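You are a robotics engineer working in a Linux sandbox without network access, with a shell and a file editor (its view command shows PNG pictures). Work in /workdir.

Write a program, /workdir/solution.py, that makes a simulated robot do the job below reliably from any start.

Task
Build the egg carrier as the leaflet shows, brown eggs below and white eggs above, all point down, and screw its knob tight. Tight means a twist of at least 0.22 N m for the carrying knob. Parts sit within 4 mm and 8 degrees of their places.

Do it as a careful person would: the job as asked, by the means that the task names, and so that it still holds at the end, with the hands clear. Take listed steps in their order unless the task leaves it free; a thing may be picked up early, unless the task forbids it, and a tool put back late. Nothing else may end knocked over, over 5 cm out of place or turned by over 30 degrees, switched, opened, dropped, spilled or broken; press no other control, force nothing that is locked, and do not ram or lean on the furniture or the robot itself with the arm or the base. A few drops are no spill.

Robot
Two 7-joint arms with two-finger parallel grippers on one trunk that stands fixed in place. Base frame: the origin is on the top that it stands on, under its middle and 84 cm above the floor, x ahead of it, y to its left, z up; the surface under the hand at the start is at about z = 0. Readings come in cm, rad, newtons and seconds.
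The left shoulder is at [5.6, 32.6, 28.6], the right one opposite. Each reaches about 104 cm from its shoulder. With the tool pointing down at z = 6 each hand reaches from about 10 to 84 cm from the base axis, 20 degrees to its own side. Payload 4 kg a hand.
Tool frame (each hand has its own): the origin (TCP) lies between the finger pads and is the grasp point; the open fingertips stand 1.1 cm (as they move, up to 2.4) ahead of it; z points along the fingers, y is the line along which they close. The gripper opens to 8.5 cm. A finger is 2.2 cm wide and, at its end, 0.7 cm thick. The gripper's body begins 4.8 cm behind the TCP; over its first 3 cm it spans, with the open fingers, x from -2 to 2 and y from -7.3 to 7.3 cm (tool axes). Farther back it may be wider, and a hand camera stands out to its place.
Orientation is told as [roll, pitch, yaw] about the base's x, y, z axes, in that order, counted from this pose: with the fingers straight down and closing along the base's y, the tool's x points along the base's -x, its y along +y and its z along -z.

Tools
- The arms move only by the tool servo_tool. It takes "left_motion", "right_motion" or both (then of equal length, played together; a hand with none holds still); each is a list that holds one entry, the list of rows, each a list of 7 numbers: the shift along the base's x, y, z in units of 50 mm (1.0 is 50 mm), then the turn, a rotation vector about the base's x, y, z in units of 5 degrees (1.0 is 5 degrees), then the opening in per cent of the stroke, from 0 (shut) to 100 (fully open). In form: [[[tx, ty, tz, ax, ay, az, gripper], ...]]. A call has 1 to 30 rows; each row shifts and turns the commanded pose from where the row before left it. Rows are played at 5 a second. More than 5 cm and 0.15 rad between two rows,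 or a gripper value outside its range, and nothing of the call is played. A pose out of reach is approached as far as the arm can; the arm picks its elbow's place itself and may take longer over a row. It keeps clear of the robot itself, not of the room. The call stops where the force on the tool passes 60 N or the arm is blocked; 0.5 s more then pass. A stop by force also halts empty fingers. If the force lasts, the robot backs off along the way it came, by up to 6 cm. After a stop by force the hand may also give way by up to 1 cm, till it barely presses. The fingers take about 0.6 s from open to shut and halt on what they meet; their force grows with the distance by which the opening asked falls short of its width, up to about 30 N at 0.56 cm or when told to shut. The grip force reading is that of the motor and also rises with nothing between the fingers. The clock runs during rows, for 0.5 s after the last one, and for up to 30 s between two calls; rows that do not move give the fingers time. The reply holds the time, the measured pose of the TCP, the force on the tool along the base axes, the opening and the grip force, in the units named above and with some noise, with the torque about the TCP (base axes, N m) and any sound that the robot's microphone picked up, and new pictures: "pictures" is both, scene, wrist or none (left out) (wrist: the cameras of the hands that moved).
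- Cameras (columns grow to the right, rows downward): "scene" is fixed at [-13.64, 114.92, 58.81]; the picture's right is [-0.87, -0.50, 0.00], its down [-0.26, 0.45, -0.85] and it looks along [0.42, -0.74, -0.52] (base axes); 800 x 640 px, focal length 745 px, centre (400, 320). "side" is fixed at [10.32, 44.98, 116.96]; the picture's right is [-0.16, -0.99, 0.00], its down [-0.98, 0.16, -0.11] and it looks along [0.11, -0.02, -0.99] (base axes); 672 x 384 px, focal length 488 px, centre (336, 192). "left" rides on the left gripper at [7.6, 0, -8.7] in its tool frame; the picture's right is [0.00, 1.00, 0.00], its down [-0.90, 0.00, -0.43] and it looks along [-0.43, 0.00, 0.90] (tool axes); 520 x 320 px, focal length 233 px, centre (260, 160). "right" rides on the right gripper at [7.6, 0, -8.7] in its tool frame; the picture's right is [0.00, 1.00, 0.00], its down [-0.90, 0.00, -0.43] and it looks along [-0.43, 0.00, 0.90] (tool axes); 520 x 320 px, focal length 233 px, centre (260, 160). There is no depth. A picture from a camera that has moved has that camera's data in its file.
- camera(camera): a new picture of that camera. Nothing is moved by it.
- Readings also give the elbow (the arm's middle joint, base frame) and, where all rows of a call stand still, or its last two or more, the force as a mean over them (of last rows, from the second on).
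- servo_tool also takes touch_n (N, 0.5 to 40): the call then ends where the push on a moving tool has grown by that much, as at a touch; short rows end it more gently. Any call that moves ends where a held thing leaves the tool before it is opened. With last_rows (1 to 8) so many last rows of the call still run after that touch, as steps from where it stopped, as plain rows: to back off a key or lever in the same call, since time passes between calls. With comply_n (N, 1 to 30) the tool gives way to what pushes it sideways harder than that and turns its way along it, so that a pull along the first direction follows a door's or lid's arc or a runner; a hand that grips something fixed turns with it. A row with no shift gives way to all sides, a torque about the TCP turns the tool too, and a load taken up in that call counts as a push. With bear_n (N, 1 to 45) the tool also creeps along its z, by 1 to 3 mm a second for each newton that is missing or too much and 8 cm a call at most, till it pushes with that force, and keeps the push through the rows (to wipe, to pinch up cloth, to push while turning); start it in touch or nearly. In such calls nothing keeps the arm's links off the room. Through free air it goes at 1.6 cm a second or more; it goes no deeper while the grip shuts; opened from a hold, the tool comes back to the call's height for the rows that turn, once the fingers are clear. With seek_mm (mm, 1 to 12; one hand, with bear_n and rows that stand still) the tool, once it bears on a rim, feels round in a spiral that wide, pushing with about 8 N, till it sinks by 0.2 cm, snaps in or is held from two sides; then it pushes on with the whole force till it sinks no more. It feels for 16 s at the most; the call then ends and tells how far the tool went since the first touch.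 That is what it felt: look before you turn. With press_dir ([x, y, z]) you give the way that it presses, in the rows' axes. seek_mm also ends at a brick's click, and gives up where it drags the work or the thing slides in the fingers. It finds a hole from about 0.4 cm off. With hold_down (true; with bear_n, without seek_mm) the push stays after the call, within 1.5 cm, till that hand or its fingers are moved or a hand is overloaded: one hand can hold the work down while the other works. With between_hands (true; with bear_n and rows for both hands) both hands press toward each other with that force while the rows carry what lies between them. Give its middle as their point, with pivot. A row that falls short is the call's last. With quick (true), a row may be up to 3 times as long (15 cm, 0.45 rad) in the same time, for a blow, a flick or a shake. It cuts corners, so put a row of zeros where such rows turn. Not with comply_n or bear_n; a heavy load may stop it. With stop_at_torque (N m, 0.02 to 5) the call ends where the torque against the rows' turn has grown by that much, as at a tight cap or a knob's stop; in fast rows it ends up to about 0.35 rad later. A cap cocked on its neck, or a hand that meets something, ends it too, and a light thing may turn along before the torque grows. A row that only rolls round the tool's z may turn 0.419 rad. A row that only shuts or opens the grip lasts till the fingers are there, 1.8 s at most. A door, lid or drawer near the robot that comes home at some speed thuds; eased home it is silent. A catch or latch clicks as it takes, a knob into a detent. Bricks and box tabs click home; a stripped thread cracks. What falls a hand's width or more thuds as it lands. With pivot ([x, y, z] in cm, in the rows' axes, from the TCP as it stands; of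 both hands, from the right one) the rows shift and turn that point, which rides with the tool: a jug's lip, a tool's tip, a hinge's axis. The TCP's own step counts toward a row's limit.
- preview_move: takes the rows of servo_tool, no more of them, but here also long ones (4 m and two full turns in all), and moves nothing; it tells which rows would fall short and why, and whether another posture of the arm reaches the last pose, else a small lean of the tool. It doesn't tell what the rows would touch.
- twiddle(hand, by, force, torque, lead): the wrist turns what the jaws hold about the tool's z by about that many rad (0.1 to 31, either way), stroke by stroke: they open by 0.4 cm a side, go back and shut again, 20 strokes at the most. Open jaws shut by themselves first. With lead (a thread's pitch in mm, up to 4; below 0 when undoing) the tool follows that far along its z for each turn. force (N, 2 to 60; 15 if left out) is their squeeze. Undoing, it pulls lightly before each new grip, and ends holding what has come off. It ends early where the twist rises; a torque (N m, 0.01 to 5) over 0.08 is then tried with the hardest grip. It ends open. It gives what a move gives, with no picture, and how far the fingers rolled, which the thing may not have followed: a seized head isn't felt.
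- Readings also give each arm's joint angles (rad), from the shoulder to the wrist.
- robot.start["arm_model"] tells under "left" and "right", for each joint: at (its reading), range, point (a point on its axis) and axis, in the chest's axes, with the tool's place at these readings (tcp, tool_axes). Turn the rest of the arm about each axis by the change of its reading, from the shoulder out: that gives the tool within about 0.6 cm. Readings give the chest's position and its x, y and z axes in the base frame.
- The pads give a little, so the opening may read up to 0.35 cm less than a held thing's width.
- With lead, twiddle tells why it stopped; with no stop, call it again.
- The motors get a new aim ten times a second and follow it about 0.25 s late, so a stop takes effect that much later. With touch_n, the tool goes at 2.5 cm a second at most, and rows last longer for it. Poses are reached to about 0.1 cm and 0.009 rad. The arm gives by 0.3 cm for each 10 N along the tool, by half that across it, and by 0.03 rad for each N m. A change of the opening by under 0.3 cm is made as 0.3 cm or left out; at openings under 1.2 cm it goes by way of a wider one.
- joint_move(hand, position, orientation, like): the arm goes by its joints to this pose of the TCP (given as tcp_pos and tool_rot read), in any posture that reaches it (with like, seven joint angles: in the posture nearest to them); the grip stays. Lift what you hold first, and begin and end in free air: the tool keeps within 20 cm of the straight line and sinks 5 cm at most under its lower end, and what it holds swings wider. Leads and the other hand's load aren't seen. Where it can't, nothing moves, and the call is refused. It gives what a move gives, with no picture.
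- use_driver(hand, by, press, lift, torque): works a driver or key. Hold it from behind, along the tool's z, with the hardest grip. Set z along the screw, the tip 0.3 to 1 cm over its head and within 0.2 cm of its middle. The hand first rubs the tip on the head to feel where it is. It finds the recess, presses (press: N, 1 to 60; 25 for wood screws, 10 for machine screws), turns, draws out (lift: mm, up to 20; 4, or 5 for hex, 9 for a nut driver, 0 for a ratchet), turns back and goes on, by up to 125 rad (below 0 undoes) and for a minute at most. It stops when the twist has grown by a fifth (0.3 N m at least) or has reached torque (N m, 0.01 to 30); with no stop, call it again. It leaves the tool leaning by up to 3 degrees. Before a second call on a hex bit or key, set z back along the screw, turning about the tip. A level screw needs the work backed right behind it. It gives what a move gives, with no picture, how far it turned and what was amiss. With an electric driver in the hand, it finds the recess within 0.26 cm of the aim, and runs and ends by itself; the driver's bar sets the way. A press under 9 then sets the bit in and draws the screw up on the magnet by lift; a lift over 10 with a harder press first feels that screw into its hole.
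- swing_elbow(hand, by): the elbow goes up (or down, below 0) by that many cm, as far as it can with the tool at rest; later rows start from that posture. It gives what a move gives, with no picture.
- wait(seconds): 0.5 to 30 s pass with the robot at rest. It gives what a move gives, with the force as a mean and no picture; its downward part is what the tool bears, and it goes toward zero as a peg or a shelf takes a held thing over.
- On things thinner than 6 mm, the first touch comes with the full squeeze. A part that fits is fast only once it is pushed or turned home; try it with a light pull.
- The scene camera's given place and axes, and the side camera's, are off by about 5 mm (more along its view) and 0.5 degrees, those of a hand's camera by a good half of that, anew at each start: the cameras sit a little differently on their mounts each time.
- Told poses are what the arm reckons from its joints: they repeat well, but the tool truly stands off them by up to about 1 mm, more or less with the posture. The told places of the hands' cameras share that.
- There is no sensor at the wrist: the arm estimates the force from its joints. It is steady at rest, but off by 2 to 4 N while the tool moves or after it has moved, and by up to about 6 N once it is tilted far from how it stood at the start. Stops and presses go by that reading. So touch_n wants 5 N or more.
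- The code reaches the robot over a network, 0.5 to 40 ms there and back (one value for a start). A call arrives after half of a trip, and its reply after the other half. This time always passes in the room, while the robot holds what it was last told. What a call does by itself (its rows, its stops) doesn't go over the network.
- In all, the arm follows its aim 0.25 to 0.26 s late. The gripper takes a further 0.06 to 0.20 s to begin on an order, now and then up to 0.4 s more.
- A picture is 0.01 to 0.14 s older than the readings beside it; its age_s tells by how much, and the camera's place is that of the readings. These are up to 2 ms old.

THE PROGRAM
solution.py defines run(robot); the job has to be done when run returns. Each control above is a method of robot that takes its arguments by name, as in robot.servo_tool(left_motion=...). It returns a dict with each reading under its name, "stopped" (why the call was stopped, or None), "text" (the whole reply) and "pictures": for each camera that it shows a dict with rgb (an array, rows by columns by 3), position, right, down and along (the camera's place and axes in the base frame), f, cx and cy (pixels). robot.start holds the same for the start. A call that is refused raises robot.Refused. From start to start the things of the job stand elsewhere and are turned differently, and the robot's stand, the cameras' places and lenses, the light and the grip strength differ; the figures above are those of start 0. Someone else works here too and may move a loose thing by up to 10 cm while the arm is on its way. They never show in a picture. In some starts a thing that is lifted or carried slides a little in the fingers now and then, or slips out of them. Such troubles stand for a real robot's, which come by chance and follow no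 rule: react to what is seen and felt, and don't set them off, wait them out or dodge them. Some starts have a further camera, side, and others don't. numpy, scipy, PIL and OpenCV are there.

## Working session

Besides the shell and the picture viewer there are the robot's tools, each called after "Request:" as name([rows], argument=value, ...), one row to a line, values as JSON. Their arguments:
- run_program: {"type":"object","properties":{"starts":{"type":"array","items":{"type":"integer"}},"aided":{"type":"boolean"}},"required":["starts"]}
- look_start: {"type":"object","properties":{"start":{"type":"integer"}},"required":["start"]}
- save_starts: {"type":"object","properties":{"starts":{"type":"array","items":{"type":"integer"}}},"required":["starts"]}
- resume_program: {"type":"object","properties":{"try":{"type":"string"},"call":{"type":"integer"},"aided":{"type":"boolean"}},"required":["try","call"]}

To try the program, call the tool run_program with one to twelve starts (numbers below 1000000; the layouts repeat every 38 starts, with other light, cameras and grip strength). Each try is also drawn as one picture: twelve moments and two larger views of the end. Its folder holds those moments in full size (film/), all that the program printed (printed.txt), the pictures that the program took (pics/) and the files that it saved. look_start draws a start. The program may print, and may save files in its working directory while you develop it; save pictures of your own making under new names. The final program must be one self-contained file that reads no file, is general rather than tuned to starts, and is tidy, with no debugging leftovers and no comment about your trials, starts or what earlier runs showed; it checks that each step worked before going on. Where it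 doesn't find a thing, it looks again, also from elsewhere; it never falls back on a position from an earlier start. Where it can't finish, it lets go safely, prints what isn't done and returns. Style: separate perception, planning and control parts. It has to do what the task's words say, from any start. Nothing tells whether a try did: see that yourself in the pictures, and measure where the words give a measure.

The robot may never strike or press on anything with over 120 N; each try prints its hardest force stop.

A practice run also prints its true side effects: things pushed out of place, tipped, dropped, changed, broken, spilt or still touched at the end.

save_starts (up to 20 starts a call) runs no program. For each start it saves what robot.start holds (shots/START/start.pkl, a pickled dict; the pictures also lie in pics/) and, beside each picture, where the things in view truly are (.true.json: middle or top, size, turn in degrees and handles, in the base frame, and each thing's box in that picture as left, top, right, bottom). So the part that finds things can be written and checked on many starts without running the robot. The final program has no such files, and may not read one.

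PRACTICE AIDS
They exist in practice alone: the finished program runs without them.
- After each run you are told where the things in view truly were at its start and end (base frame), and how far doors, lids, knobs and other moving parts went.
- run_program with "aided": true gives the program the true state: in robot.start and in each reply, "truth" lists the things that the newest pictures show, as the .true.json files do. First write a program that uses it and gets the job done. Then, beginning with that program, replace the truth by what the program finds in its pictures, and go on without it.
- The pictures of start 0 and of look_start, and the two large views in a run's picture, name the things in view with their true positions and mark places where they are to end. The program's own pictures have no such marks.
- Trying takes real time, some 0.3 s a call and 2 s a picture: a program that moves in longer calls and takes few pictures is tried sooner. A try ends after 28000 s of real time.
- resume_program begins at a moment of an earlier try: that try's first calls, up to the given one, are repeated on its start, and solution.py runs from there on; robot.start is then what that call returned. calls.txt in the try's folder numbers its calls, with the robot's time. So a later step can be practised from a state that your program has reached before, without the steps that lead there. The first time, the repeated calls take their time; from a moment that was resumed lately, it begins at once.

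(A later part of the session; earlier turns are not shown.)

```bash
cd /workdir && cat src/b_parts.py src/d3_track.py
```

```text
# =============================================================================
# Models: the parts and the kitchen
# =============================================================================

@dataclass(frozen=True, eq=False)
class Solid:
    """A box, drum or egg-like ellipsoid, with the berth that the robot gives it."""
    form: str
    p: np.ndarray
    half: tuple
    R: np.ndarray = field(default_factory=lambda: np.eye(3))
    berth: float = 0.0

    def distance(self, points):
        local, half = (points - self.p) @ self.R, np.array(self.half)
        if self.form == "egg":
            scaled = length(local / half)
            return scaled * (scaled - 1) / np.maximum(length(local / half ** 2), 1e-9)
        if self.form == "drum":
            out = np.stack([length(local[..., :2]) - half[0], np.abs(local[..., 2]) - half[2]], -1)
        else:
            out = np.abs(local) - half
        return length(np.maximum(out, 0)) + np.minimum(out.max(-1), 0)

    def chord(self, points, eye):
        """How much of the line from each point to the eye runs inside."""
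        start, way = (points - self.p) @ self.R / self.half, (eye - points) @ self.R / self.half
        enter, leave = 0.0, 1.0
        for axes in {"box": ([0], [1], [2]), "drum": ([0, 1], [2]), "egg": ([0, 1, 2],)}[self.form]:
            a = (way[..., axes] ** 2).sum(-1) + 1e-12
            b = (start[..., axes] * way[..., axes]).sum(-1)
            root = np.sqrt(np.maximum(b * b - a * ((start[..., axes] ** 2).sum(-1) - 1), 0))
            enter, leave = np.maximum(enter, (-b - root) / a), np.minimum(leave, (root - b) / a)
        return np.maximum(leave - enter, 0) * length(eye - points)


def box(low, high, berth=0.0):
    low, high = np.array(low, float), np.array(high, float)
    return Solid("box", (low + high) / 2, tuple((high - low) / 2), berth=berth)


def bar(a, b, radius, berth=0.0):
    a, b = np.array(a, float), np.array(b, float)
    return Solid("drum", (a + b) / 2, (radius, radius, length(b - a) / 2), upright_to(unit(b - a)), berth)


@dataclass(frozen=True)
class Shape:
    """A round part: its profile (radius, height above its middle) from the underside round to
    the top, the width and the stretch of its axis at which it is gripped, and the ring of six
    holes that it may have."""
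    profile: tuple
    grip: tuple = ()
    hole_ring: float = 0.0
    hole_radius: float = 0.0

    @cached_property
    def drums(self):
        """Radius, bottom and top of the drums that enclose it."""
        return [(max(r, s), a, b) for (r, a), (s, b) in zip(self.profile, self.profile[1:]) if b > a]

    @cached_property
    def radius(self):
        return max(r for r, _ in self.profile)

    @cached_property
    def half_height(self):
        return -min(z for _, z in self.profile)


def egg_shape(radius=2.14, half=2.85, taper=0.105):
    t = np.linspace(0, np.pi, 61)
    return Shape(tuple(zip(radius * np.sin(t) * (1 - taper * np.cos(t)), -half * np.cos(t))), (2 * radius, 0.3, 0.3))


def bored(*outside):
    """The profile of a part that slides on the post."""
    low, high = outside[0][1], outside[-1][1]
    return (BORE, low + 0.3), (BORE, low), *outside, (BORE, high), (BORE, high - 0.3)


BORE, POST_RADIUS, POST_LENGTH = 0.5, 0.45, 18.4
SHAPES = {
    "brown egg": egg_shape(),
    "white egg": egg_shape(),
    "short spacer": Shape(bored((1.0, -1.0), (1.0, 1.0)), (2.0, -1.0, 1.0)),
    "long spacer": Shape(bored((1.0, -2.1), (1.0, 2.1)), (2.0, -2.1, 2.1)),
    "plate": Shape(bored((7.8, -1.1), (7.8, -0.75), (1.1, -0.75), (1.1, 1.1)), (2.2, -0.75, 1.1), 5.3, 1.85),
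    "lid": Shape(bored((5.8, -1.1), (5.8, -0.75), (1.1, -0.75), (1.1, 1.1)), (2.2, -0.75, 1.1), 3.6, 0.8),
    "knob": Shape(((0.45, -1.5), (0.45, -1.8), (0.95, -1.8), (0.95, -0.3), (1.8, 0.0), (1.8, 1.4), (1.4, 1.8),
                   (0, 1.8)), (3.6, 0.0, 1.4)),
    "stand": Shape(((0, -0.6), (6.0, -0.6), (6.0, 0.6), (POST_RADIUS, 0.6), (POST_RADIUS, 17.2),
                    (0.4, 17.2), (0.4, 0.6 + POST_LENGTH), (0, 0.6 + POST_LENGTH))),
    "tray": Shape(((0, -1.0), (15.3, -1.0))),
}
TRAY_HALF = (12.2, 9.2, 1.0)
TRAY_HOLES = np.array([(x, y, 1.0) for x in (-9, -3, 3, 9) for y in (-6, 0, 6)], float)
EGG_WAIST = 0.3         # the widest ring lies this far above an egg's middle
EGG_SEAT = 1.2          # an egg's middle above the hole that it sits in
EGG_SWIVEL = -0.45      # and the point of its axis about which it can swivel there
EGG_LYING = 80          # degrees by which a lying egg leans
KNOB_THREAD = 0.74      # the knob is screwed down by this much
MAT_TOP = 1.4
LOW_LAYER = 7.5         # no loose part reaches higher
HOLES_HEADING = 90      # the leaflet has a hole of each plate and of the lid in this direction
BILL = ["short spacer", "plate", *["brown egg"] * 6, "long spacer", "plate", *["white egg"] * 6,
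        "long spacer", "lid", "knob"]       # in the order of the leaflet's steps


@dataclass(eq=False)
class Part:
    """A thing of the job; the third column of R is its axis, up when it is the right way up."""
    kind: str
    p: np.ndarray
    R: np.ndarray = field(default_factory=lambda: np.eye(3))

    @property
    def shape(self):
        return SHAPES[self.kind]

    @property
    def axis(self):
        return self.R[:, 2]

    @property
    def lean(self):
        return angle(self.axis, UP)

    @property
    def is_egg(self):
        return self.kind.endswith("egg")

    @property
    def is_spacer(self):
        return self.kind.endswith("spacer")

    @property
    def hole_turn(self):
        """By how many degrees its holes stand off the leaflet's direction."""
        return (np.degrees(np.arctan2(self.R[1, 0], self.R[0, 0])) - HOLES_HEADING + 30) % 60 - 30

    def at(self, local):
        return self.p + np.asarray(local, float) @ self.R.T

    def moved(self, p, R):
        """This part, given in the frame p, R, as seen from the base."""
        return Part(self.kind, p + R @ self.p, R @ self.R)

    def seen_from(self, p, R):
        return Part(self.kind, (self.p - p) @ R, R.T @ self.R)

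    def shifted(self, by):
        return Part(self.kind, self.p + by, self.R)

    def turned(self, R, pivot):
        return Part(self.kind, pivot + R @ (self.p - pivot), R @ self.R)

    def take_pose(self, other):
        self.p, self.R = other.p, other.R

    def holes(self):
        if self.kind == "tray":
            return self.at(TRAY_HOLES)
        return self.at(circle(self.shape.hole_ring, self.shape.drums[0][2], 6))

    def drop(self):
        """How far its lowest point lies under its middle."""
        r, z = np.array(self.shape.profile).T
        return np.max(r * length(self.axis[:2]) - z * self.axis[2])

    def solids(self, berth=0.0):
        if self.is_egg:
            half = self.shape.radius, self.shape.radius, self.shape.half_height - 0.05
            return [Solid("egg", self.at(0.12 * UP), half, self.R, berth)]
        if self.kind == "tray":
            return [Solid("box", self.p, TRAY_HALF, self.R, berth)]
        return [Solid("drum", self.at((a + b) / 2 * UP), (r, r, (b - a) / 2), self.R, berth)
                for r, a, b in self.shape.drums]

    def balls(self):
        """Balls (x, y, z, radius) that outline the part."""
        if self.is_egg:
            local = [(0, 0, EGG_WAIST, self.shape.radius), (0, 0, 1.0, 1.85), (0, 0, -0.6, 1.9), (0, 0, -1.35, 1.5)]
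        else:
            local = [(x, y, z, 0.0) for r, a, b in self.shape.drums for z in np.linspace(a, b, 1 + round(b - a))
                     for x, y, _ in circle(r, n=max(8, round(5 * r)))]
            local += [(x, y, z, 0.3) for r, a, _ in self.shape.drums for ring in np.arange(2.0, r - 0.5, 1.6)
                      for x, y, z in circle(ring, a + 0.3, round(3.5 * ring))]
        local = np.array(local, float)
        return np.hstack([self.at(local[:, :3]), local[:, 3:]])


class Kitchen:
    """The fixed furnishing round the mat.  The robot stands somewhere along the counter, so
    all of it is laid out from the place of the egg tray, which the cameras give."""

    def __init__(self, tray):
        self.origin = tray.p * (1, 1, 0) - (6.0, 19.3, 0)
        self.mat = self._box((-9.0, -57.5, 0), (21.0, 29.5, MAT_TOP))
        self.counter = self._box((-35, -170, -10), (45, 31.5, 0))
        slope = turn(np.radians(28) * Y)
        self.leaflet = Solid("box", self.origin + (31.4, -19.8, 13.5), (0.5, 21.0, 15.6), slope, 0.15)
        self.behind_leaflet = [self._box((25.5, -41, 0), (45, 1, 3))]
        self.pegs = [self._post(16.4, y, 0.35, 2.5, 0.15) for y in (-22.5, -16.5, -10.5)]
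        self.clutter = [
            self._post(34.3, 11.8, 5.95, 17.5, 0.15),                 # canister
            self._post(26.0, -52.0, 3.7, 24.0, 0.6),                  # washing-up liquid
            self._post(33.0, -46.5, 4.8, 29.5, 0.6),                  # spray bottle
            self._post(23.8, -67.2, 6.25, 15.6, 0.1),                 # jug
            self._box((20.5, -63, 0), (27, -58.3, 15.6), 0.3),        # its spout
            self._box((-7.5, -99, 0), (17.7, -72.4, 10.4), 0.1),      # pan
            self._box((20, -130, 0), (45, -72, 22), 1.0),             # colander and tubs
            self._box((30, -72, 0), (45, -50, 32), 1.0),              # bottles
        ]
        self.walls = [
            self._box((13.7, -10.5, 46.5), (45, 46, 140), 1.6),   # shelf with the dish rack
            self._box((15.5, -115, 45.5), (45, -10, 140), 1.6),   # spice shelves
            self._box((28, -13, 36), (45, -7, 47), 1.0),          # shelf brackets
            self._box((44, -200, -10), (60, 200, 140), 1.5),      # back wall
            self._box((19.5, 44.5, -84), (45, 160, 140), 1.5),    # side wall
        ]

    def _box(self, low, high, berth=0.0):
        return box(self.origin + low, self.origin + high, berth)

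    def _post(self, x, y, radius, height, berth):
        return bar(self.origin + (x, y, 0), self.origin + (x, y, height), radius, berth)

    def solids(self):
        return [self.mat, self.counter, self.leaflet] + self.pegs + self.clutter + self.walls


class Obstacles:
    """Distances to a set of solids."""

    def __init__(self, solids):
        self.solids = list(solids)
        middles = np.array([s.p for s in self.solids]).reshape(-1, 3)
        spans = np.array([np.abs(s.R) @ s.half + s.berth for s in self.solids]).reshape(-1, 3)
        self.low, self.high = middles - spans, middles + spans

    def clearance(self, centres, radii, limit=3.0):
        """The least gap, up to the limit, of each of n groups of balls (n, m, 3)."""
        gaps = np.full(len(centres), limit)
        if not len(centres):
            return gaps
        reach = np.broadcast_to(radii, centres.shape[1:2]) + limit
        low, high = (centres - reach[:, None]).min(1), (centres + reach[:, None]).max(1)
        near = ((low[:, None] < self.high) & (high[:, None] > self.low)).all(2)
        for k in np.flatnonzero(near.any(0)):
            rows, solid = near[:, k], self.solids[k]
            gaps[rows] = np.minimum(gaps[rows], (solid.distance(centres[rows]) - radii).min(1) - solid.berth)
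        return gaps

    def hide(self, points, eye):
        """Which of the points cannot be seen from the eye."""
        hidden = np.zeros(len(points), bool)
        if len(points) and self.solids:
            middle = points.mean(0)
            way, spread = unit(eye - middle), length(points - middle).max()
            offset, size = (self.low + self.high) / 2 - middle, length(self.high - self.low) / 2 + spread
            along = np.clip(offset @ way, 0, length(eye - middle))
            for k in np.flatnonzero(length(offset - along[:, None] * way) < size):
                hidden |= self.solids[k].chord(points, eye) > 0.35
        return hidden


class World:
    """What is known of the scene: the fixtures, the loose parts and the parts built in."""

    def __init__(self, tray):
        self.tray, self.kitchen, self.stand = tray, Kitchen(tray), None
        self.loose, self.built = [], []

    def parts(self):
        return [part for part in (self.tray, self.stand, *self.built, *self.loose) if part]

    def solids(self, without=()):
        return self.kitchen.solids() + [s for part in self.parts() if part not in without for s in part.solids()]

    def room(self, *without):
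        return Obstacles(self.solids(without))

    def floor(self, points, reach=0.0):
        """Height of the highest surface that could bear a thing within the reach of these points."""
        height = np.zeros(np.shape(points)[:-1])
        for base in [self.kitchen.mat] + [part.solids()[0] for part in (self.tray, self.stand) if part]:
            level = np.asarray(points) * (1, 1, 0) + base.p[2] * UP
            height = np.where(base.distance(level) < reach, np.maximum(height, base.p[2] + base.half[2]), height)
        return height

    def holes(self):
        """The holes in which an egg can sit."""
        return np.vstack([part.holes() for part in (self.tray, *self.built) if part.kind in ("tray", "plate")])

    @property
    def post_top(self):
        return self.stand.at(self.stand.shape.profile[-1][1] * UP)[2]

    def next_on_post(self, kind):
        """The pose in which a part comes to lie on the stack."""
        stacked = [part for part in (self.stand, *self.built) if not part.is_egg]
        height = stacked[-1].p[2] + stacked[-1].shape.half_height + SHAPES[kind].half_height
        return Part(kind, self.stand.p * (1, 1, 0) + height * UP, spin(HOLES_HEADING))

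    def tier(self):
        """The uppermost plate and what has been built in since."""
        return self.built[max(k for k, part in enumerate(self.built) if part.kind == "plate"):]

    def riding_on(self, base):
        """The tray or the stand, and the parts that would move with it."""
        if base is self.stand:
            return [base] + self.built
        return [base] + [part for part in self.loose if length(base.holes() + EGG_SEAT * UP - part.p).min() < 1.0]

    def over_plate(self, part):
        return part.is_egg and any(other.kind == "plate" and length(other.p - part.p) < 6.5 for other in self.built)

    def turn_round_post(self, parts, degrees):
        for part in parts:
            part.take_pose(part.turned(spin(degrees), self.stand.p))

    def forget(self, part):
        self.loose, self.built = ([other for other in parts if other is not part] for parts in (self.loose, self.built))

    def on_post(self, part):
        return not part.is_egg and length((part.p - self.stand.p)[:2]) < 0.8 and part.lean < 15

    def in_carrier(self, part):
        return self.on_post(part) or self.over_plate(part)

    def missing(self, kind):
        return BILL.count(kind) - sum(part.kind == kind for part in self.parts())

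    def spots(self, pitch, area=None):
        """Points on the counter and the mat that the furnishing leaves free: all round the job, or
        within an area given by its middle and radius."""
        x, y = grid(np.arange(-28, 38, pitch), np.arange(-68, 32, pitch))
        points = self.kitchen.origin + np.stack([x, y, 0 * x], 1)
        if area is not None:
            points = points[length((points - area[0])[:, :2]) < area[1]]
        points[:, 2] = self.floor(points)
        furnishing = Obstacles(self.kitchen.clutter + [self.kitchen.leaflet] + self.kitchen.behind_leaflet)
        return points[furnishing.clearance(points[:, None] + UP, np.zeros(1)) > 0]
# =============================================================================
# Perception: keeping track of known parts
# =============================================================================

TRACKING_REACHES = (0.5, 0.3, 0.15, 0.1)
THERE, LIKELY, GONE = 0.42, 0.3, 0.2    # presences: a part is seen, may well be there, or is missing
TOLERANCE, TOLERANCE_DEGREES = 0.4, 8.0


def presence(part, views, room, blur=0.5):
    """From 0 to 1: how much of the outline that should be in sight is there.  One half if little should."""
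    agreed, count = sum(tally(view, part.kind, view.trace(part, room), blur) for view in views).sum(-1)
    return (agreed + 2) / (count + 4)


def alike(part, other, shift=0.55, degrees=12):
    """Whether two poses differ by no more than a single picture may err."""
    return length(part.p - other.p) < shift and angle(part.axis, other.axis) < degrees


def blended(known, seen):
    """The known pose, moved a little toward one from a single picture, which errs more."""
    return known.shifted(0.3 * (seen.p - known.p))


def locate(part, view, room, world):
    """The part, with what a single picture adds to its known pose; None if it isn't there."""
    start, spread = settled(part, world, 3) or (part, FREE_SPREAD)
    seen = fit(start, np.minimum(spread, (0.4, 0.4, 0.04, 0.03, 0.03, 0.15)), [view], room, TRACKING_REACHES)
    log('  locate', tell(seen), 'moved', seen.p - part.p, 'presence', presence(seen, [view], room))  # DEV
    if presence(seen, [view], room) <= THERE:
        return None
    return blended(part, seen) if alike(part, seen) else seen


def group_rooms(group, solids):
    """What may hide each part of a group: the solids, and the rest of the group."""
    return [Obstacles(solids + [s for other in group if other is not part for s in other.solids()]) for part in group]


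def group_presence(group, views, solids):
    agreed, count = sum(tally(view, part.kind, view.trace(part, room))
                        for part, room in zip(group, group_rooms(group, solids)) for view in views).sum(-1)
    return (agreed + 2) / (count + 4)


def slid(group, views, solids):
    """The tray or the stand and its riders, moved a little as one to where the views show them; None if they don't."""
    spread = np.array([0.3, 0.3, 1e-3, 1e-4, 1e-4, 0.02 if group[0].kind == "tray" else 1e-4])
    seen = adjust(group, [spread], views, group_rooms(group, solids), TRACKING_REACHES)
    log('  slid', group[0].kind, seen[0].p, 'by', seen[0].p - group[0].p, 'presence', group_presence(seen, views, solids))  # DEV
    return seen if group_presence(seen, views, solids) > THERE else None


def moved_away(group, views, solids):
    """As slid, for a group that may be a hand's width away.  Its uppermost wide part gives it away."""
    lead = [part for part in group if part.shape.radius > 5][-1]
    found = best_place(lead.kind, views, Obstacles(solids), patch(lead.p - lead.drop() * UP, 11, 0.7))
    return found and slid([part.shifted((found.p - lead.p) * (1, 1, 0)) for part in group], views, solids)


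def squeezed(held, square):
    """A part, given in the tool frame, after the fingers have centred it and, if so, set it square."""
    if square:
        across = unit(held.axis * (1, 0, 1))
        held = Part(held.kind, held.p, held.R @ upright_to(across @ held.R))
    return held.shifted(-held.p[1] * Y)


def in_hand(held, p, R, view, room):
    """How the picture shows a held part to lie in the fingers of a tool at p, R; None if it doesn't.
    A small part shows its lean and its distance poorly, so only a clear change counts for it."""
    part, closing = held.moved(p, R), R @ Y
    along = unit(part.axis - (part.axis @ closing) * closing + 1e-3 * R[:, 2])
    frame = np.stack([np.cross(closing, along), closing, along], 1)
    vague = not part.shape.hole_ring
    turning = np.array([0.3, 0.06, 0.3, 0.1 if part.is_egg else 0.02, 0.15, 0.3])
    sliding = turning * (1, 1, 1, 0.01, 0.01, 0.01) if vague else turning

    def fitted(start, spread, reaches=FAR_REACHES):
        return adjust([start], [spread], [view], [room], reaches, frame=frame)[0]

    def cost(pose):
        return misfit(pose, [view], room) + 0.002 * angle(pose.axis, part.axis)

    seen = kept = fitted(part, sliding, NEAR_REACHES)
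    if cost(kept) > 0.35:
        pads = p + R @ (0, 0, 1.2)
        slides = [fitted(part.shifted(-by * UP), sliding) for by in (0.6, 1.2)]
        swings = [fitted(part.turned(turn(by * closing), pads), turning) for by in (0, -0.25, 0.25, -0.6, 0.6)]
        seen = min([kept] + slides + swings, key=cost)
    log('  in hand', tell(seen), 'slid', (seen.p - part.p) @ R, np.degrees(turn_between(part.R, seen.R) @ frame), 'presence', presence(seen, [view], room), 'misfit', cost(seen), cost(kept))  # DEV
    if presence(seen, [view], room) < LIKELY:
        return None
    if vague and cost(kept) - cost(seen) < (0.32 if alike(part, seen, 0.65, 17 if part.is_spacer else 7) else 0.12):
        seen = blended(part, kept)
    else: log('  taken as seen')  # DEV
    return seen.seen_from(p, R)


def turn_on_post(parts, views, rooms):
    """By how many degrees the first part, with the others on it, has turned round the post."""
    spread = np.array([0.04, 0.04, 0.05, 0.04, 0.04, 0.25])
    fits = [adjust([part.turned(spin(start), parts[0].p) for part in parts], [spread], views, rooms, FAR_REACHES)
            for start in (0, -18, 18)]
    misfits = [np.mean([misfit(part, views, room) for part, room in zip(poses, rooms)]) for poses in fits]
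    best = fits[np.argmin(misfits + np.array([0, 0.03, 0.03]))][0]
    log('  on post', tell(best), 'misfits', np.array(misfits))  # DEV
    return (best.hole_turn - parts[0].hole_turn + 30) % 60 - 30


def in_holes(tier, views, rooms):
    """The eggs of a full plate as the views show them, each swivelled in its hole; None where none sits."""
    seats = adjust(tier, [np.array([0.2, 0.2, 0.1, 0.04, 0.04, 0.25])], views, rooms, TRACKING_REACHES)
    eggs, swivel = [], np.array([0.008, 0.008, 0.2, 0.2, 0.2, 1e-3])
    for seat, room in zip(seats[1:], rooms[1:]):
        goal = tier[1 + len(eggs)]  # DEV
        egg, = adjust([Part(seat.kind, seat.p)], [swivel], views, [room], NEAR_REACHES + (0.1,), pivot=EGG_SWIVEL)
        log('  in hole', tell(egg), 'off', egg.p - goal.p, 'presence', presence(egg, views, room), len(views))  # DEV
        eggs.append(egg if presence(egg, views, room) > THERE else None)
    return eggs


def as_built(goal, views, room):
    """The part as the views show it in or near its place in the carrier, or None if it isn't there."""
    spread = np.array([0.25, 0.25, 0.3, 0.2, 0.2, 0.2] if goal.is_egg else [0.05, 0.05, 0.3, 0.04, 0.04, 0.2])
    seen = fit(goal, spread, views, room, TRACKING_REACHES)
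    log('  built', tell(seen), 'off', seen.p - goal.p, 'presence', presence(seen, views, room), len(views))  # DEV
    return seen if presence(seen, views, room) > THERE else None


def sits_well(seen, goal, share):
    """Whether a part, if it was seen at all, uses no more than this share of the tolerance of its place."""
    if seen is None:
        return False
    askew = max(seen.lean, abs(seen.hole_turn) if goal.shape.hole_ring else 0)
    return length(seen.p - goal.p) < share * TOLERANCE and askew < share * TOLERANCE_DEGREES
```

```bash
cd /workdir && cat st.py t48.py t49.py t42.py ed.py mk.sh odd.sh; cat src/a_log.py
```

```text
from sv import *
def state(run,call):
    S=[json.loads(l) for l in open(glob.glob(f'runs/{run}/states.txt')[0])]
    s=[s for s in S if s['call']<=call][-1]
    load=lambda key:[Part(k,np.array(p),np.array(R)) for k,p,R in s[key]]
    w=World(load('fixed')[0]);w.stand,w.loose,w.built=load('fixed')[1],load('loose'),load('built')
    ch={k:Chain(s['arm_model'][k],np.array(s['chest'])) for k in ('left','right')}
    q={k:np.array(s['readings'][k+'_joint angles']) for k in ch}
    return w,ch['left'],q['left'],CAMERA_MAST+arm_solids(ch['right'],q['right']),np.array(s['mount'])
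log=lambda *a:print(*a)
def picfile(run,n): return sorted(glob.glob(f'runs/{run}'+'/pics/*_left.png'),key=lambda f:int(os.path.basename(f).split('_')[0]))[n]
def snapinfo(run,n):
    f=f'runs/{run}'+'/snaps.txt'
    return [s for s in map(json.loads,open(f)) if s['n']==n][0] if os.path.exists(f) else None
def view(run,n,width=5.2):
    s=snapinfo(run,n);w,ch,q,fx,m=state(run,max(s['call'],first(run)) if s else 99)
    return View(loadpic(picfile(run,n)),m,fx+(arm_solids(ch,np.array(s['q']))[:-2] if s else column(ch)),s['width'] if s else width)
def first(run): return json.loads(open(glob.glob(f'runs/{run}/states.txt')[0]).readline())['call']
def crop(run,n,v,parts,room,half=60,s=3):
    im=draw(v,loadpic(picfile(run,n))['rgb'],parts,room,s);u,y=(v.project(np.mean([p.p for p in parts],0)[None])[0][0]*s).astype(int)
    im=np.pad(im,((half*s,)*2,(half*s,)*2,(0,0)));return im[max(y,0):max(y,0)+2*half*s,max(u,0):max(u,0)+2*half*s]
from st import *
import re
for run in sorted(glob.glob('runs/02[345]*')):
    try: L=open(run+'/log.txt').read().split('\n')
    except: continue
    i=[k for k,l in enumerate(L) if 'knob on' in l]
    if not i: continue
    g=[l for l in L[:i[-1]] if 'gripped' in l][-1];q0=np.array(re.search(r'q \[([^\]]*)\]',g)[1].split(),float)
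    call=int(re.match(r'\[(\d+)',L[i[-1]])[1]);n=int(re.search(r' p(\d+)',L[i[-1]])[1])
    s=[s for s in map(json.loads,open(run+'/snaps.txt')) if s['n']>n][0];q1=np.array(s['q'])
    w,ch,q,fx,m=state(run[5:],call);sp=Space(ch,w.kitchen.solids()+fx)
    el=lambda q:ch.frames(q)[2][0,3]-w.kitchen.origin
    R0,R1=ch.frames(np.array([q0,q1]))[1]
    rolled=sum(float(x) for x in re.findall(r'rolled: ([\d.]+)','\n'.join(L[i[-1]:])))
    print(run[-3:],'y0',round(w.kitchen.origin[1]),q0,'->',q1,'el',el(q0).round(),el(q1).round(),'gap',sp.arm_gap(np.array([q0,q1])),'roll',turn_between(R0,R1)[2].round(2),round(rolled,1))
from st import *
for run,q0 in (('025_start230',[1.76,-0.26,1.05,2.18,0.25,1.1,1.]),('024_start218',[-2.64,-0.55,-1.32,2.04,-0.55,1.29,-0.05]),('024_start220',[ 0.08,-0.16,0.01,2.22,0.,1.08,0.72]),('025_start241',[-0.69,0.01,0.04,2.07,0.,1.05,0.73])):
    w,ch,q,fx,m=state(run,9999);sp=Space(ch,w.kitchen.solids()+fx);print(run)
    for sg in (1,-1):
        q=np.array([q0]);p,R,_,_=ch.frames(q)
        for k in range(1,26):
            q,miss=ch.track(q,p,R@turn(sg*0.1*k*UP))
            if k%5==0: print('  ',sg*k/10,q[0],(ch.frames(q)[2][0,3]-w.kitchen.origin).round(),sp.arm_gap(q))
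from st import *
import time
run='024_start203';w,ch,q,fx,m=state(run,520);k=[p for p in w.loose if p.kind=='knob'][0]
goal=w.next_on_post('knob').shifted(KNOB_THREAD*UP)
def show(w,k):
    pl=Planner(w,ch,q,fx,k);g=square_grips('knob')
    for sl in (False,):
        r=pl.reach(k,g,False);ok=np.isfinite(r.costs);print(sl,'start feasible',ok.sum(),r.costs.min())
    t0=time.time();gs,t=pl.transfer(goal);print(len(gs),t.p,t.lean,time.time()-t0)
    for gr in gs: print('  lean',angle(gr.R[:,2],-UP).round(),'z',gr.R[:,2],'p',gr.p)
show(w,k)
for d in ((.2,0,0),(0,-.2,0),(.2,-.2,0),(.4,-.4,0)):
    k2=k.shifted(np.array(d));w.loose=[k2];print(d);show(w,k2)
def sub(p,a,b):
    s=open(p).read();assert s.count(a)==1,(p,s.count(a),a);open(p,'w').write(s.replace(a,b))
def between(p,a,b,new):
    s=open(p).read();i=s.index(a);j=s.index(b,i) if b else len(s);open(p,'w').write(s[:i]+new+s[j:])
#!/bin/bash
# usage: mk.sh files... -> solution.py
out=/workdir/solution.py; : > $out
first=1
for f in "$@"; do [ $first = 1 ] || printf '\n\n' >> $out; first=0; cat $f >> $out; done
python -m py_compile $out
#!/bin/bash
# odd.sh RUNPREFIX: unusual log lines
for d in runs/$1*; do echo "## $d $(tail -1 $d/log.txt | cut -c1-24)"; grep -E '!!|STRAY|FAULT|taken as|TURN BACK|LOST|SLIPPED|MISSED|GONE|no way|no grasp|aside|way closed|refused|doubt|found|missing \[.+\]' $d/log.txt | cut -c1-${2:-150} | head -${3:-12}; done
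import time  # DEV
np.set_printoptions(precision=2, suppress=True, linewidth=200)  # DEV
CLOCK, TRUTH = [0.0, 0, 0], []  # DEV
def log(*a): print(f'[{CLOCK[1]} p{CLOCK[2]} t{CLOCK[0]:.0f} c{time.process_time():.0f}]', *[round(float(x), 2) if isinstance(x, (float, np.floating)) else x for x in a], file=open('log.txt', 'a'))  # DEV
def tell(part):  # DEV
    near = [t for t in TRUTH if part.kind.split()[-1] in t['name'] and length(part.p - t['centre']) < 3]  # DEV
    t = min(near, key=lambda t: length(part.p - t['centre']), default=None)  # DEV
    yaw = f" yaw {np.degrees(np.arctan2(part.R[1, 0], part.R[0, 0])) % 60:.1f}" if part.shape.hole_ring else ''  # DEV
    return f"{part.kind} {part.p} lean {part.lean:.1f}{yaw}" + (f" (err {part.p - t['centre']} true {t['tilt']}" + (f" yaw {t['yaw'] % 60:.1f})" if yaw else ')') if t else '')  # DEV
import json  # DEV
RESUME = None  # DEV
def checkpoint(job):  # DEV
    w, rig, dump = job.world, job.rig, lambda ps: [(p.kind, p.p.tolist(), p.R.tolist()) for p in ps]  # DEV
    readings = {f'{a.side}_{k}': v for a in (rig.arm, rig.idle) for k, v in (('joint angles', a.q.tolist()), ('tcp_pos', a.p.tolist()), ('gripper_width', a.width), ('torque', [0, 0, 0]), ('tool_rot', Rotation.from_matrix(a.R @ TOOL_DOWN).as_euler('xyz').tolist()))}  # DEV
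    print(json.dumps(dict(call=CLOCK[1], fixed=dump([w.tray, w.stand]), loose=dump(w.loose), built=dump(w.built), mount=rig.arm.mount.tolist(), arm_model=rig.robot.start['arm_model'], chest=rig.robot.start['chest position'], readings=dict(readings, time_s=CLOCK[0])), default=lambda a: a.tolist()), file=open('states.txt', 'a'))  # DEV
def restore(job):  # DEV
    load = lambda key: [Part(k, np.array(p), np.array(R)) for k, p, R in RESUME[key]]  # DEV
    job.rig.world = w = World(load('fixed')[0]); w.stand, w.loose, w.built = load('fixed')[1], load('loose'), load('built')  # DEV
    job.rig.arm.mount[:] = RESUME['mount']; CLOCK[1] = RESUME['call']; RESUME['step'] = 0  # DEV
def resumed_past(job, kind):  # DEV
    RESUME['step'] += 6 if kind.endswith('egg') else 1  # DEV
    return RESUME['step'] <= len(RESUME['built'])  # DEV
PRESS = ['']  # DEV
def extras(reply):  # DEV
    lines = [l for l in reply.get('text', '').split('\n') if l and not l.startswith(('left', 'right', 'time_s', 'chest', 'stopped', 'stops so', 'fingers rolled', 'strokes'))]  # DEV
    press = [l for l in lines if l.startswith('hardest')]  # DEV
    if press and press[0] != PRESS[0]: PRESS[0] = press[0]; log('  !!PRESS', press[0])  # DEV
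    if [l for l in lines if l not in press]: log('  !!TEXT', ' '.join(l for l in lines if l not in press)[:200])  # DEV
```

```bash
cd /workdir && cat src/c_robot.py src/e1_space.py; cat sv.py
```

```text
# =============================================================================
# Models: the robot
# =============================================================================

FULL_OPENING = 8.53
CAMERA_AT = np.array([7.6, 0.0, -8.7])
CAMERA_AXES = np.stack([Y, unit([-0.90, 0.0, -0.43]), unit([-0.43, 0.0, 0.90])], 1)     # right, down, along


def finger_advance(opening):
    """How much farther ahead the fingers stand at this opening than when fully open."""
    return np.sqrt(5.75 ** 2 - (3.7 - (FULL_OPENING - opening) / 2) ** 2) - 4.4


def finger_tip(opening):
    return 1.1 + finger_advance(opening)


def finger_pads(opening):
    """Points on the two finger ends, in the tool frame."""
    tip, inner = finger_tip(opening), opening / 2
    return np.array([(x, side * y, tip - back, 0.0) for side in (-1, 1) for y in (inner, inner + 0.75)
                     for x in (-1.1, 0.0, 1.1) for back in (0.0, 0.9, 1.9, 3.0)])


def hand_balls(opening):
    """Balls (x, y, z, radius) that cover the hand behind its finger ends, in the tool frame."""
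    advance, half = finger_advance(opening), opening / 2
    knuckle = np.array([half + 2.45, advance - 4.0])
    crank = np.array([6.2 - 0.21 * (FULL_OPENING - opening) / 2, -8.7 + 0.55 * (FULL_OPENING - opening) / 2])
    joint, pivot = np.array([half + 0.8, advance - 3.3]), np.array([1.3, -7.7])
    links = [(np.array([half + 0.7, advance - 1.6]), 0.6, 0.6), (joint, 1.3, 0.7)]
    links += [(joint + (pivot - joint) * t, 1.35, 0.65) for t in (0.25, 0.5, 0.75, 1.0)]
    links += [((joint + knuckle) / 2, 0.6, 0.8)]
    links += [(knuckle + (crank - knuckle) * t, 0.6, 0.85) for t in (0.0, 0.33, 0.67, 1.0)]
    balls = [(x * wide, side * y, z, r) for (y, z), wide, r in links for side in (-1, 1) for x in (-1, 1)]
    balls += [(0, y, -8.2, 1.9) for y in (-2.3, 0, 2.3)] + [(0, y, -6.5, 1.75) for y in (-1.0, 1.0)]
    balls += [(x, y, -11.0, 1.2) for x, y, _ in circle(2.7, n=10)]
    balls += [(0, 0, z, 4.0) for z in (-14.0, -16.5, -19.0, -22.0)] + [(0, 0, -26.0, 5.0)]
    balls += [(-4.95, y, z, 0.75) for y in (-0.8, 0.0, 0.8) for z in (-8.95, -10.5, -12.1)]      # plug
    balls += [(-3.8, 0, -9.3, 1.1), (5.2, 0, -11.3, 1.0), (8.2, 0, -9.9, 2.1)]                   # camera
    balls += [(5.6, y, -15.0, 1.9) for y in (-3.2, -1.1, 1.1, 3.2)]
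    return np.array(balls, float)


def hand_body(opening):
    return np.vstack([finger_pads(opening), hand_balls(opening)])


def hand_in_sight(opening):
    """Small balls that fill what a hand's camera sees of the hand."""
    tip, links = finger_tip(opening), hand_balls(opening)[:44]
    fingers = [(x, side * (opening / 2 + out), tip - back, 0.42) for side in (-1, 1)
               for x in np.linspace(-0.75, 0.75, 5) for back in np.arange(0.35, 3.8, 0.35)
               for out in (0.4, 0.5 + 0.25 * back)]
    return np.vstack([fingers, links, links[-16:] * (1, 1.1, 1, 1) + (0.4, 0, -0.6, 0)])


HAND_ROUGH = np.array([(0, 0, -1.0, 3.5), (0, 4.0, -5.5, 3.2), (0, -4.0, -5.5, 3.2), (0, 0, -11.0, 4.0),
                       (7.0, 0, -10.5, 3.0), (0, 0, -17.0, 4.5)])


def carried(balls, p, R):
    """Balls given in the tool frame, for the tool poses p, R: centres (n, m, 3)."""
    return p[:, None] + balls[:, :3] @ np.swapaxes(R, 1, 2)


class Chain:
    """Kinematics of one arm, for many postures at once."""

    LINK_BALLS = [(1, 3, 0.3, 5.8), (1, 3, 0.5, 5.6), (1, 3, 0.7, 5.8), (1, 3, 0.86, 6.0), (1, 3, 1.0, 6.8),
                  (3, 5, 0.22, 6.0), (3, 5, 0.42, 5.0), (3, 5, 0.62, 4.8), (3, 5, 0.82, 5.2), (3, 5, 1.0, 5.7)]

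    def __init__(self, model, chest):
        R, shift, points, axes = np.eye(3), np.zeros(3), [], []
        for point, axis, at in zip(np.array(model["point"]), model["axis"], model["at"]):
            points.append(R @ point + shift)
            axes.append(R @ axis)
            back = turn(-at * unit(axis))
            shift, R = shift + R @ (point - back @ point), R @ back
        points.append(R @ model["tcp"] + shift)
        self.base = points[0] + chest
        self.links = np.diff(points, axis=0)
        self.signs = np.sign(np.sum(axes, axis=1))
        self.low, self.high = np.array(model["range"]).T
        rise = self.links[:, 2]
        self.shoulder = self.base + rise[0] * UP
        self.upper, self.fore, self.hand = rise[1:3].sum(), rise[3:5].sum(), rise[5:7].sum()

    def frames(self, q):
        """Tool position, tool orientation, and a point and the direction of each joint's axis."""
        q = np.atleast_2d(q) * self.signs
        cos, sin = np.cos(q)[..., None], np.sin(q)[..., None]
        x, y, z, p = (np.tile(v, (len(q), 1)) for v in (X, Y, UP, self.base))
        points, axes = [], []
        for i, link in enumerate(self.links):
            c, s = cos[:, i], sin[:, i]
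            points.append(p)
            axes.append((y if i % 2 else z) * self.signs[i])
            if i % 2:
                z, x = c * z + s * x, c * x - s * z
            else:
                x, y = c * x + s * y, c * y - s * x
            p = p + x * link[0] + y * link[1] + z * link[2]
        return p, np.stack([-x, -y, z], 2), np.stack(points, 1), np.stack(axes, 1)

    def link_balls(self, points):
        centres = [points[:, a] + (points[:, b] - points[:, a]) * t for a, b, t, _ in self.LINK_BALLS]
        return np.stack(centres, 1), np.array([ball[3] for ball in self.LINK_BALLS])

    def track(self, q, p, R, steps=2):
        """Least joint motion from q to the poses p, R, as the servo does it; also the miss."""
        for step in range(steps + 1):
            now, axes_now, points, axes = self.frames(q)
            error = np.hstack([(p - now) / 100, 0.5 * np.cross(axes_now, R, axis=-2).sum(-1)])
            if step == steps:
                return q, length(error * [100, 100, 100, 30, 30, 30])
            J = np.concatenate([np.cross(axes, now[:, None] - points) / 100, axes], 2)
            gram = np.swapaxes(J, 1, 2) @ J + 1e-5 * np.eye(6)
            q = q + np.clip((J @ np.linalg.solve(gram, error[..., None]))[..., 0], -0.4, 0.4)

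    def slack(self, q):
        """How far the nearest joint is from its end, in rad."""
        return np.minimum(q - self.low, self.high - q).min(-1)

    def postures(self, p, R, swivels=(-70, -45, -20, 0, 20, 45, 70), slack=0.04):
        """All postures with the elbow at these swivel angles (0 is up) that reach the poses.
        Returns the index of the pose and the joint angles of each."""
        reach = p - self.hand * R[:, :, 2] - self.shoulder
        span = length(reach)
        index = np.repeat(np.flatnonzero((span > 23) & (span < self.upper + self.fore - 1.0)), len(swivels))
        swivel = np.radians(np.resize(swivels, len(index)))[:, None]
        span, along = span[index, None], unit(reach[index])
        aside = unit(np.cross(along, UP))
        out = np.cos(swivel) * np.cross(aside, along) + np.sin(swivel) * aside
        cos = (self.upper ** 2 + span ** 2 - self.fore ** 2) / (2 * self.upper * span)
        upper = cos * along + np.sqrt(1 - cos ** 2) * out
        fore = unit(span * along - self.upper * upper)
        hinge = unit(np.cross(upper, fore))
        first = np.stack([np.cross(hinge, upper), hinge, upper], 2)
        second = np.stack([np.cross(hinge, fore), hinge, fore], 1) @ (R[index] * [-1, -1, 1])
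        bend = np.radians(angle(upper, fore))[:, None]
        q = np.vstack([np.hstack([a, bend, b]) for a in self._euler(first) for b in self._euler(second)])
        q, index = (q * self.signs + np.pi) % (2 * np.pi) - np.pi, np.tile(index, 4)
        near = self.slack(q) > -0.05
        q, index = q[near], index[near]
        if len(q):
            q, miss = self.track(q, p[index], R[index], steps=3)
            good = (miss < 0.03) & (self.slack(q) > slack)
            q, index = q[good], index[good]
        return index, q

    @staticmethod
    def _euler(R):
        angles = np.stack([np.arctan2(R[:, 1, 2], R[:, 0, 2]), np.arccos(np.clip(R[:, 2, 2], -1, 1)),
                           np.arctan2(R[:, 2, 1], -R[:, 2, 0])], 1)
        return angles, angles * [1, -1, 1] + [np.pi, 0, np.pi]


CAMERA_MAST = [bar((-2, 0, 0), (-2, 0, 13), 6.0, 0.8), box((-13.5, -3.5, 10), (8.5, 6.5, 16), 0.8),
               bar((-1.5, 0, 13), (-22, 0, 100), 2.5, 1.5)]


def column(chain):
    """An arm's pedestal and shoulder."""
    x, y, z = chain.shoulder
    return [bar((x, y, 0), (x, y, z - 7), 4.8, 0.3), box((x - 6.5, y - 3, 0), (x, y + 3, 10), 0.3),
            Solid("egg", chain.shoulder - UP, (6.8, 6.8, 8.0), berth=0.3)]


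def arm_solids(chain, q):
    """An arm at rest, as an obstacle for the other one."""
    p, R, points, _ = (a[0] for a in chain.frames(q))
    overhang = 6 * unit(points[3] - points[1]), 5 * unit(points[5] - points[3])
    return column(chain) + [bar(points[1], points[3] + overhang[0], 6.5, 1.5),
                            bar(points[3], points[5] + overhang[1], 6.0, 1.5),
                            bar(points[5], p - 12 * R[:, 2], 5.0, 1.5),
                            Solid("box", p + R @ (3, 0, -7), (7.0, 7.3, 9.5), R, 1.5)]
# =============================================================================
# Planning: room to move
# =============================================================================

JOINT_COST = np.array([1.0, 1.0, 0.8, 0.8, 0.4, 0.5, 0.25])
JOINT_SWEEP = np.array([60.0, 70.0, 50.0, 55.0, 30.0, 32.0, 10.0])   # cm of motion per rad, at most
MOST_LEAN = 88.0        # on its ways the tool never points upward


def joint_distance(a, b):
    return length((a - b) * JOINT_COST)


def joint_line(a, b):
    """Postures on the straight way from one to another, a few cm apart."""
    return np.linspace(a, b, 3 + int(np.abs(b - a) @ JOINT_SWEEP / 3.5 + np.abs(b - a).sum() / 0.3))


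class Space:
    """The room that one arm has among a set of solids.  Gaps to the robot's own body count for less,
    by the factor shyness."""

    def __init__(self, chain, solids, shyness=1.0):
        self.chain, self.shyness = chain, shyness
        self.room = Obstacles(solids)
        self.own = Obstacles(column(chain) + CAMERA_MAST)

    def _own_gap(self, centres, radii, limit=3.0):
        return self.own.clearance(centres, radii, limit * self.shyness) / self.shyness

    def hand_gap(self, p, R, balls, limit=3.0):
        """Clearance of the balls that ride with the tool, at each of the poses."""
        centres = carried(balls, p, R)
        return np.minimum(self.room.clearance(centres, balls[:, 3], limit), self._own_gap(centres, balls[:, 3], limit))

    def arm_gap(self, q):
        """Clearance of the links from the room, and of the arm from itself, in each posture."""
        p, R, points, _ = self.chain.frames(q)
        centres, radii = self.chain.link_balls(points)
        hand = carried(HAND_ROUGH, p, R)
        upper = length(hand[:, :, None] - centres[:, None, :5]) - HAND_ROUGH[:, 3:] - radii[:5]
        return np.min([self.room.clearance(centres, radii), self._own_gap(centres[:, 7:], radii[7:]),
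                       upper.min((1, 2)) / self.shyness, (MOST_LEAN - angle(R[:, :, 2], -UP)) / 3], 0)

    def gap(self, q, balls):
        p, R, _, _ = self.chain.frames(q)
        return np.minimum(self.hand_gap(p, R, balls), self.arm_gap(q))

    def gaps_along(self, a, b, balls):
        return self.gap(joint_line(a, b), balls)

    def follow(self, q, poses):
        """Plays tool poses from the postures q as the servo would.  Returns the last postures
        and, for each, the least room for the links and the least slack of the joints."""
        gap, slack = self.arm_gap(q), self.chain.slack(q)
        for p, R in poses:
            q, miss = self.chain.track(q, p, R)
            gap = np.minimum(gap, self.arm_gap(q))
            slack = np.minimum(slack, np.where(miss < 0.05, self.chain.slack(q), -1.0))
        return q, gap, slack


class Router:
    """Finds a way between two postures that is made of a few straight joint motions."""

    def __init__(self, space, balls, start, goal, margin):
        self.space, self.balls, self.margin = space, balls, margin
        self.ends = np.array([start, goal])
        self.end_gaps = space.gap(self.ends, balls) - 0.15
        self.rng = np.random.default_rng(0)

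    def way(self, tries):
        """The postures to go through after the start, or None.  Grows a tree from each end."""
        start, goal = self.ends
        if self._advance(start, goal) is goal:
            return [goal]
        trees = [[(start,)], [(goal,)]]
        for n, aim in enumerate(self._aims(tries)):
            side = n % 2
            reached = self._grow(trees[side], aim, 1.2)
            met = reached and self._grow(trees[1 - side], reached[-1], np.inf)
            if met and met[-1] is reached[-1]:
                way = list(reached + met[-2::-1])
                return self._straighten(way[::-1] if side else way)[1:]
        return None

    def _free(self, q):
        eased = self.end_gaps + 0.12 * (np.abs(q[:, None] - self.ends) @ JOINT_SWEEP)
        return self.space.gap(q, self.balls) >= np.minimum(eased.min(1), self.margin)

    def _advance(self, a, b):
        """How far the arm gets from a toward b: b itself, a posture on the way, or None."""
        q = joint_line(a, b)
        for first in range(1, len(q), 24):
            free = self._free(q[first:first + 24])
            if not free.all():
                last = int(0.8 * (first + np.argmin(free) - 1))
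                return q[last] if last > 1 else None
        return b

    def _grow(self, tree, aim, stride):
        far = joint_distance(np.array([branch[-1] for branch in tree]), aim)
        branch = tree[np.argmin(far)]
        if far.min() > stride:
            aim = branch[-1] + (aim - branch[-1]) * stride / far.min()
        end = self._advance(branch[-1], aim)
        if end is not None:
            tree.append(branch + (end,))
            return tree[-1]
        return None

    def _aims(self, n):
        """Postures to grow toward: the ends with the hand drawn back, then ones round the direct way."""
        chain, rng, (start, goal) = self.space.chain, self.rng, self.ends
        q = np.tile(self.ends, (n // 2, 1))
        p, R, _, _ = chain.frames(q)
        back = rng.uniform((-26, -12, -4), (3, 12, 18), (n, 3)) * rng.uniform(0.25, 1, (n, 1))
        q = q + rng.normal(0, 0.15, (n, 7))
        drawn, _ = chain.track(q, p + back, turn(rng.normal(0, 0.12, (n, 3))) @ R, steps=4)
        between = start + (goal - start) * rng.uniform(-0.1, 1.1, (n, 1))
        between += rng.normal(0, 1, (n, 7)) * np.minimum(0.25 + 0.006 * np.arange(n), 1.3)[:, None]
        aims = np.where((rng.random(n) < 0.3 + 0.9 ** np.arange(n))[:, None], drawn, between)
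        return np.clip(aims, chain.low + 0.1, chain.high - 0.1)

    def _straighten(self, way):
        def passable(*stops):
            return all(self._advance(a, b) is b for a, b in zip(stops, stops[1:]))

        for share in (0.6, 0.5, 0.3, 0.0):
            i = 0
            while i < len(way) - 2:
                far = next((j for j in range(len(way) - 1, i + 1, -1) if passable(way[i], way[j])), i + 1)
                way, i = way[:i + 1] + way[far:], i + 1
            for i in range(1, len(way) - 1 if share else 0):
                before, after = way[i - 1], way[i + 1]
                behind, ahead = joint_distance(before, way[i]), joint_distance(way[i], after)
                pull = share * (before + behind / (behind + ahead) * (after - before) - way[i])
                for joints in (np.ones(7), np.arange(7) == 6, np.arange(7) >= 4, np.arange(7) % 2 == 0):
                    if passable(before, way[i] + pull * joints, after):
                        way[i] = way[i] + pull * joints
                        break
        return way


def route(space, balls, start, goal):
    """A way with a wide berth if there is one, else with a narrow one."""
    if space.gap(goal[None], balls)[0] < -0.3:
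        return None
    for margin, tries in ((2.2, 120), (0.8, 400), (0.3, 600)):
        way = Router(space, balls, start, goal, margin).way(tries)
        if way is not None:
            return way
    return None


def awkwardness(chain, q):
    """A cost for postures near a joint's end or with the upper arm or forearm wound far round."""
    wound = np.maximum(np.abs(q[:, 2]) - 1.5, 0) + np.maximum(np.abs(q[:, 4]) - 1.7, 0)
    return 1.5 * wound + 6 * np.maximum(0.3 - chain.slack(q), 0)


def good_postures(space, now, p, R, costs, balls, count=4):
    """The cheapest free postures that reach one of the poses, counting the way there."""
    free = np.flatnonzero(space.hand_gap(p, R, balls) > 2.0)
    index, q = space.chain.postures(p[free], R[free], slack=0.12)
    if not len(q):
        return []
    gap = space.arm_gap(q)
    cost = costs[free][index] + joint_distance(q, now) + awkwardness(space.chain, q) + (3 - gap)
    chosen = []
    for posture in q[gap > 1.5][np.argsort(cost[gap > 1.5])]:
        if len(chosen) < count and all(joint_distance(posture, other) > 0.5 for other in chosen):
            chosen.append(posture)
    return chosen


def plan_rest(space, now, balls):
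    """Postures in which an arm stands aside, out to its own side."""
    ahead, aside, height, heading = grid((8, 16), (14, 22), (6, 10, 16), np.arange(0, 360, 30))
    shoulder = space.chain.shoulder
    p = shoulder + np.stack([ahead, np.sign(shoulder[1]) * aside, height], 1)
    return good_postures(space, now, p, tool_axes(heading, 0 * heading), -aside / 4, balls)


def plan_look(space, now, balls, room, targets, distance, steepest, earlier):
    """Postures in which the hand camera shows the targets, from other sides than the earlier views
    and, if it can be, looking down no more steeply than given, in degrees."""
    heading, tilt, far = grid(np.arange(0, 360, 30), (-45, -30, -15, 0, 15, 30, 45), (0.85, 1.0, 1.25))
    R = tool_axes(heading, tilt)
    eyes = targets.mean(0) - distance * far[:, None] * (R @ CAMERA_AXES @ unit([0, -0.15, 1]))
    sight = targets - eyes[:, None]
    x, y, z = np.moveaxis(sight @ R @ CAMERA_AXES, -1, 0)
    worth = np.where((np.abs(x) < z) & (y > -0.58 * z) & (y < np.where(np.abs(x) < 0.2 * z, 0.45, 0.1) * z), 1.0, 0.0)
    slope = 90 - angle(sight, -UP)
    worth *= np.minimum(1.25 * distance / length(sight), 1)
    worth *= np.clip(np.minimum(slope / 36, 1 + (steepest - slope) / 45), 0, 1)
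    novelty = np.full(worth.shape, 1.3)
    for view in earlier:
        apart = angle(sight, targets - view.eye) / 50 + angle(R @ Y, view.axes[:, 0])[:, None] / 450
        novelty = np.where(view.sees(targets, room), np.minimum(novelty, np.minimum(apart, 1)), novelty)
    for eye, row in zip(eyes, worth):
        row[row > 0] *= ~room.hide(targets[row > 0], eye)
    gain = (worth * novelty).mean(1)
    useful = gain > 0.05
    return good_postures(space, now, (eyes - R @ CAMERA_AT)[useful], R[useful], -9 * gain[useful], balls)
from dev import *
RUNS={10:'runs/013_start10',**{s:f'runs/014_start{s}' for s in (40,41,45,47,50,58,63,65,67)}}
COL=[bar((5.6,32.6,0),(5.6,32.6,30),5.5)]
def load(s):
    pics=[loadpic(f) for f in sorted(glob.glob(RUNS[s]+'/pics/*left.png'))[1:9]]
    m=np.zeros(6);return pics,[View(p,m,COL,8.5) for p in pics],m
def true_parts(s):
    out=[]
    for t in truth(s%38):
        k=t['name'].replace('egg plate','plate');y,ti=np.radians(t['yaw']),np.radians(t['tilt'])
        out.append(Part(k,np.array(t['centre'],float),spin(t['yaw'])@turn(ti*X) if k!='plate' or ti>0.01 else spin(t['yaw'])))
    return out
def true_world(s):
    o=offs(s%38);w=World(Part('tray',np.array([33,70.8+o,2.4])));w.stand=Part('stand',np.array([27,51.5+o,2.]))
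    w.loose=[p for p in true_parts(s) if p.lean<3];return w
def calibrated(s):
    pics,views,m=load(s);w=true_world(s);ps=[w.tray]+w.loose
    sp=[np.array([.3,.3,.02,.002,.002,.02])]*len(ps)
    new=adjust(ps,sp,views,[w.room(p) for p in ps],(.6,.4,.25,.15,.15),[m])
    off=np.mean([b.p-a.p for a,b in zip(ps,new)],0)
    for a,b in zip(ps,new): a.p,a.R=b.p,b.R
    return pics,views,m,w,off
```

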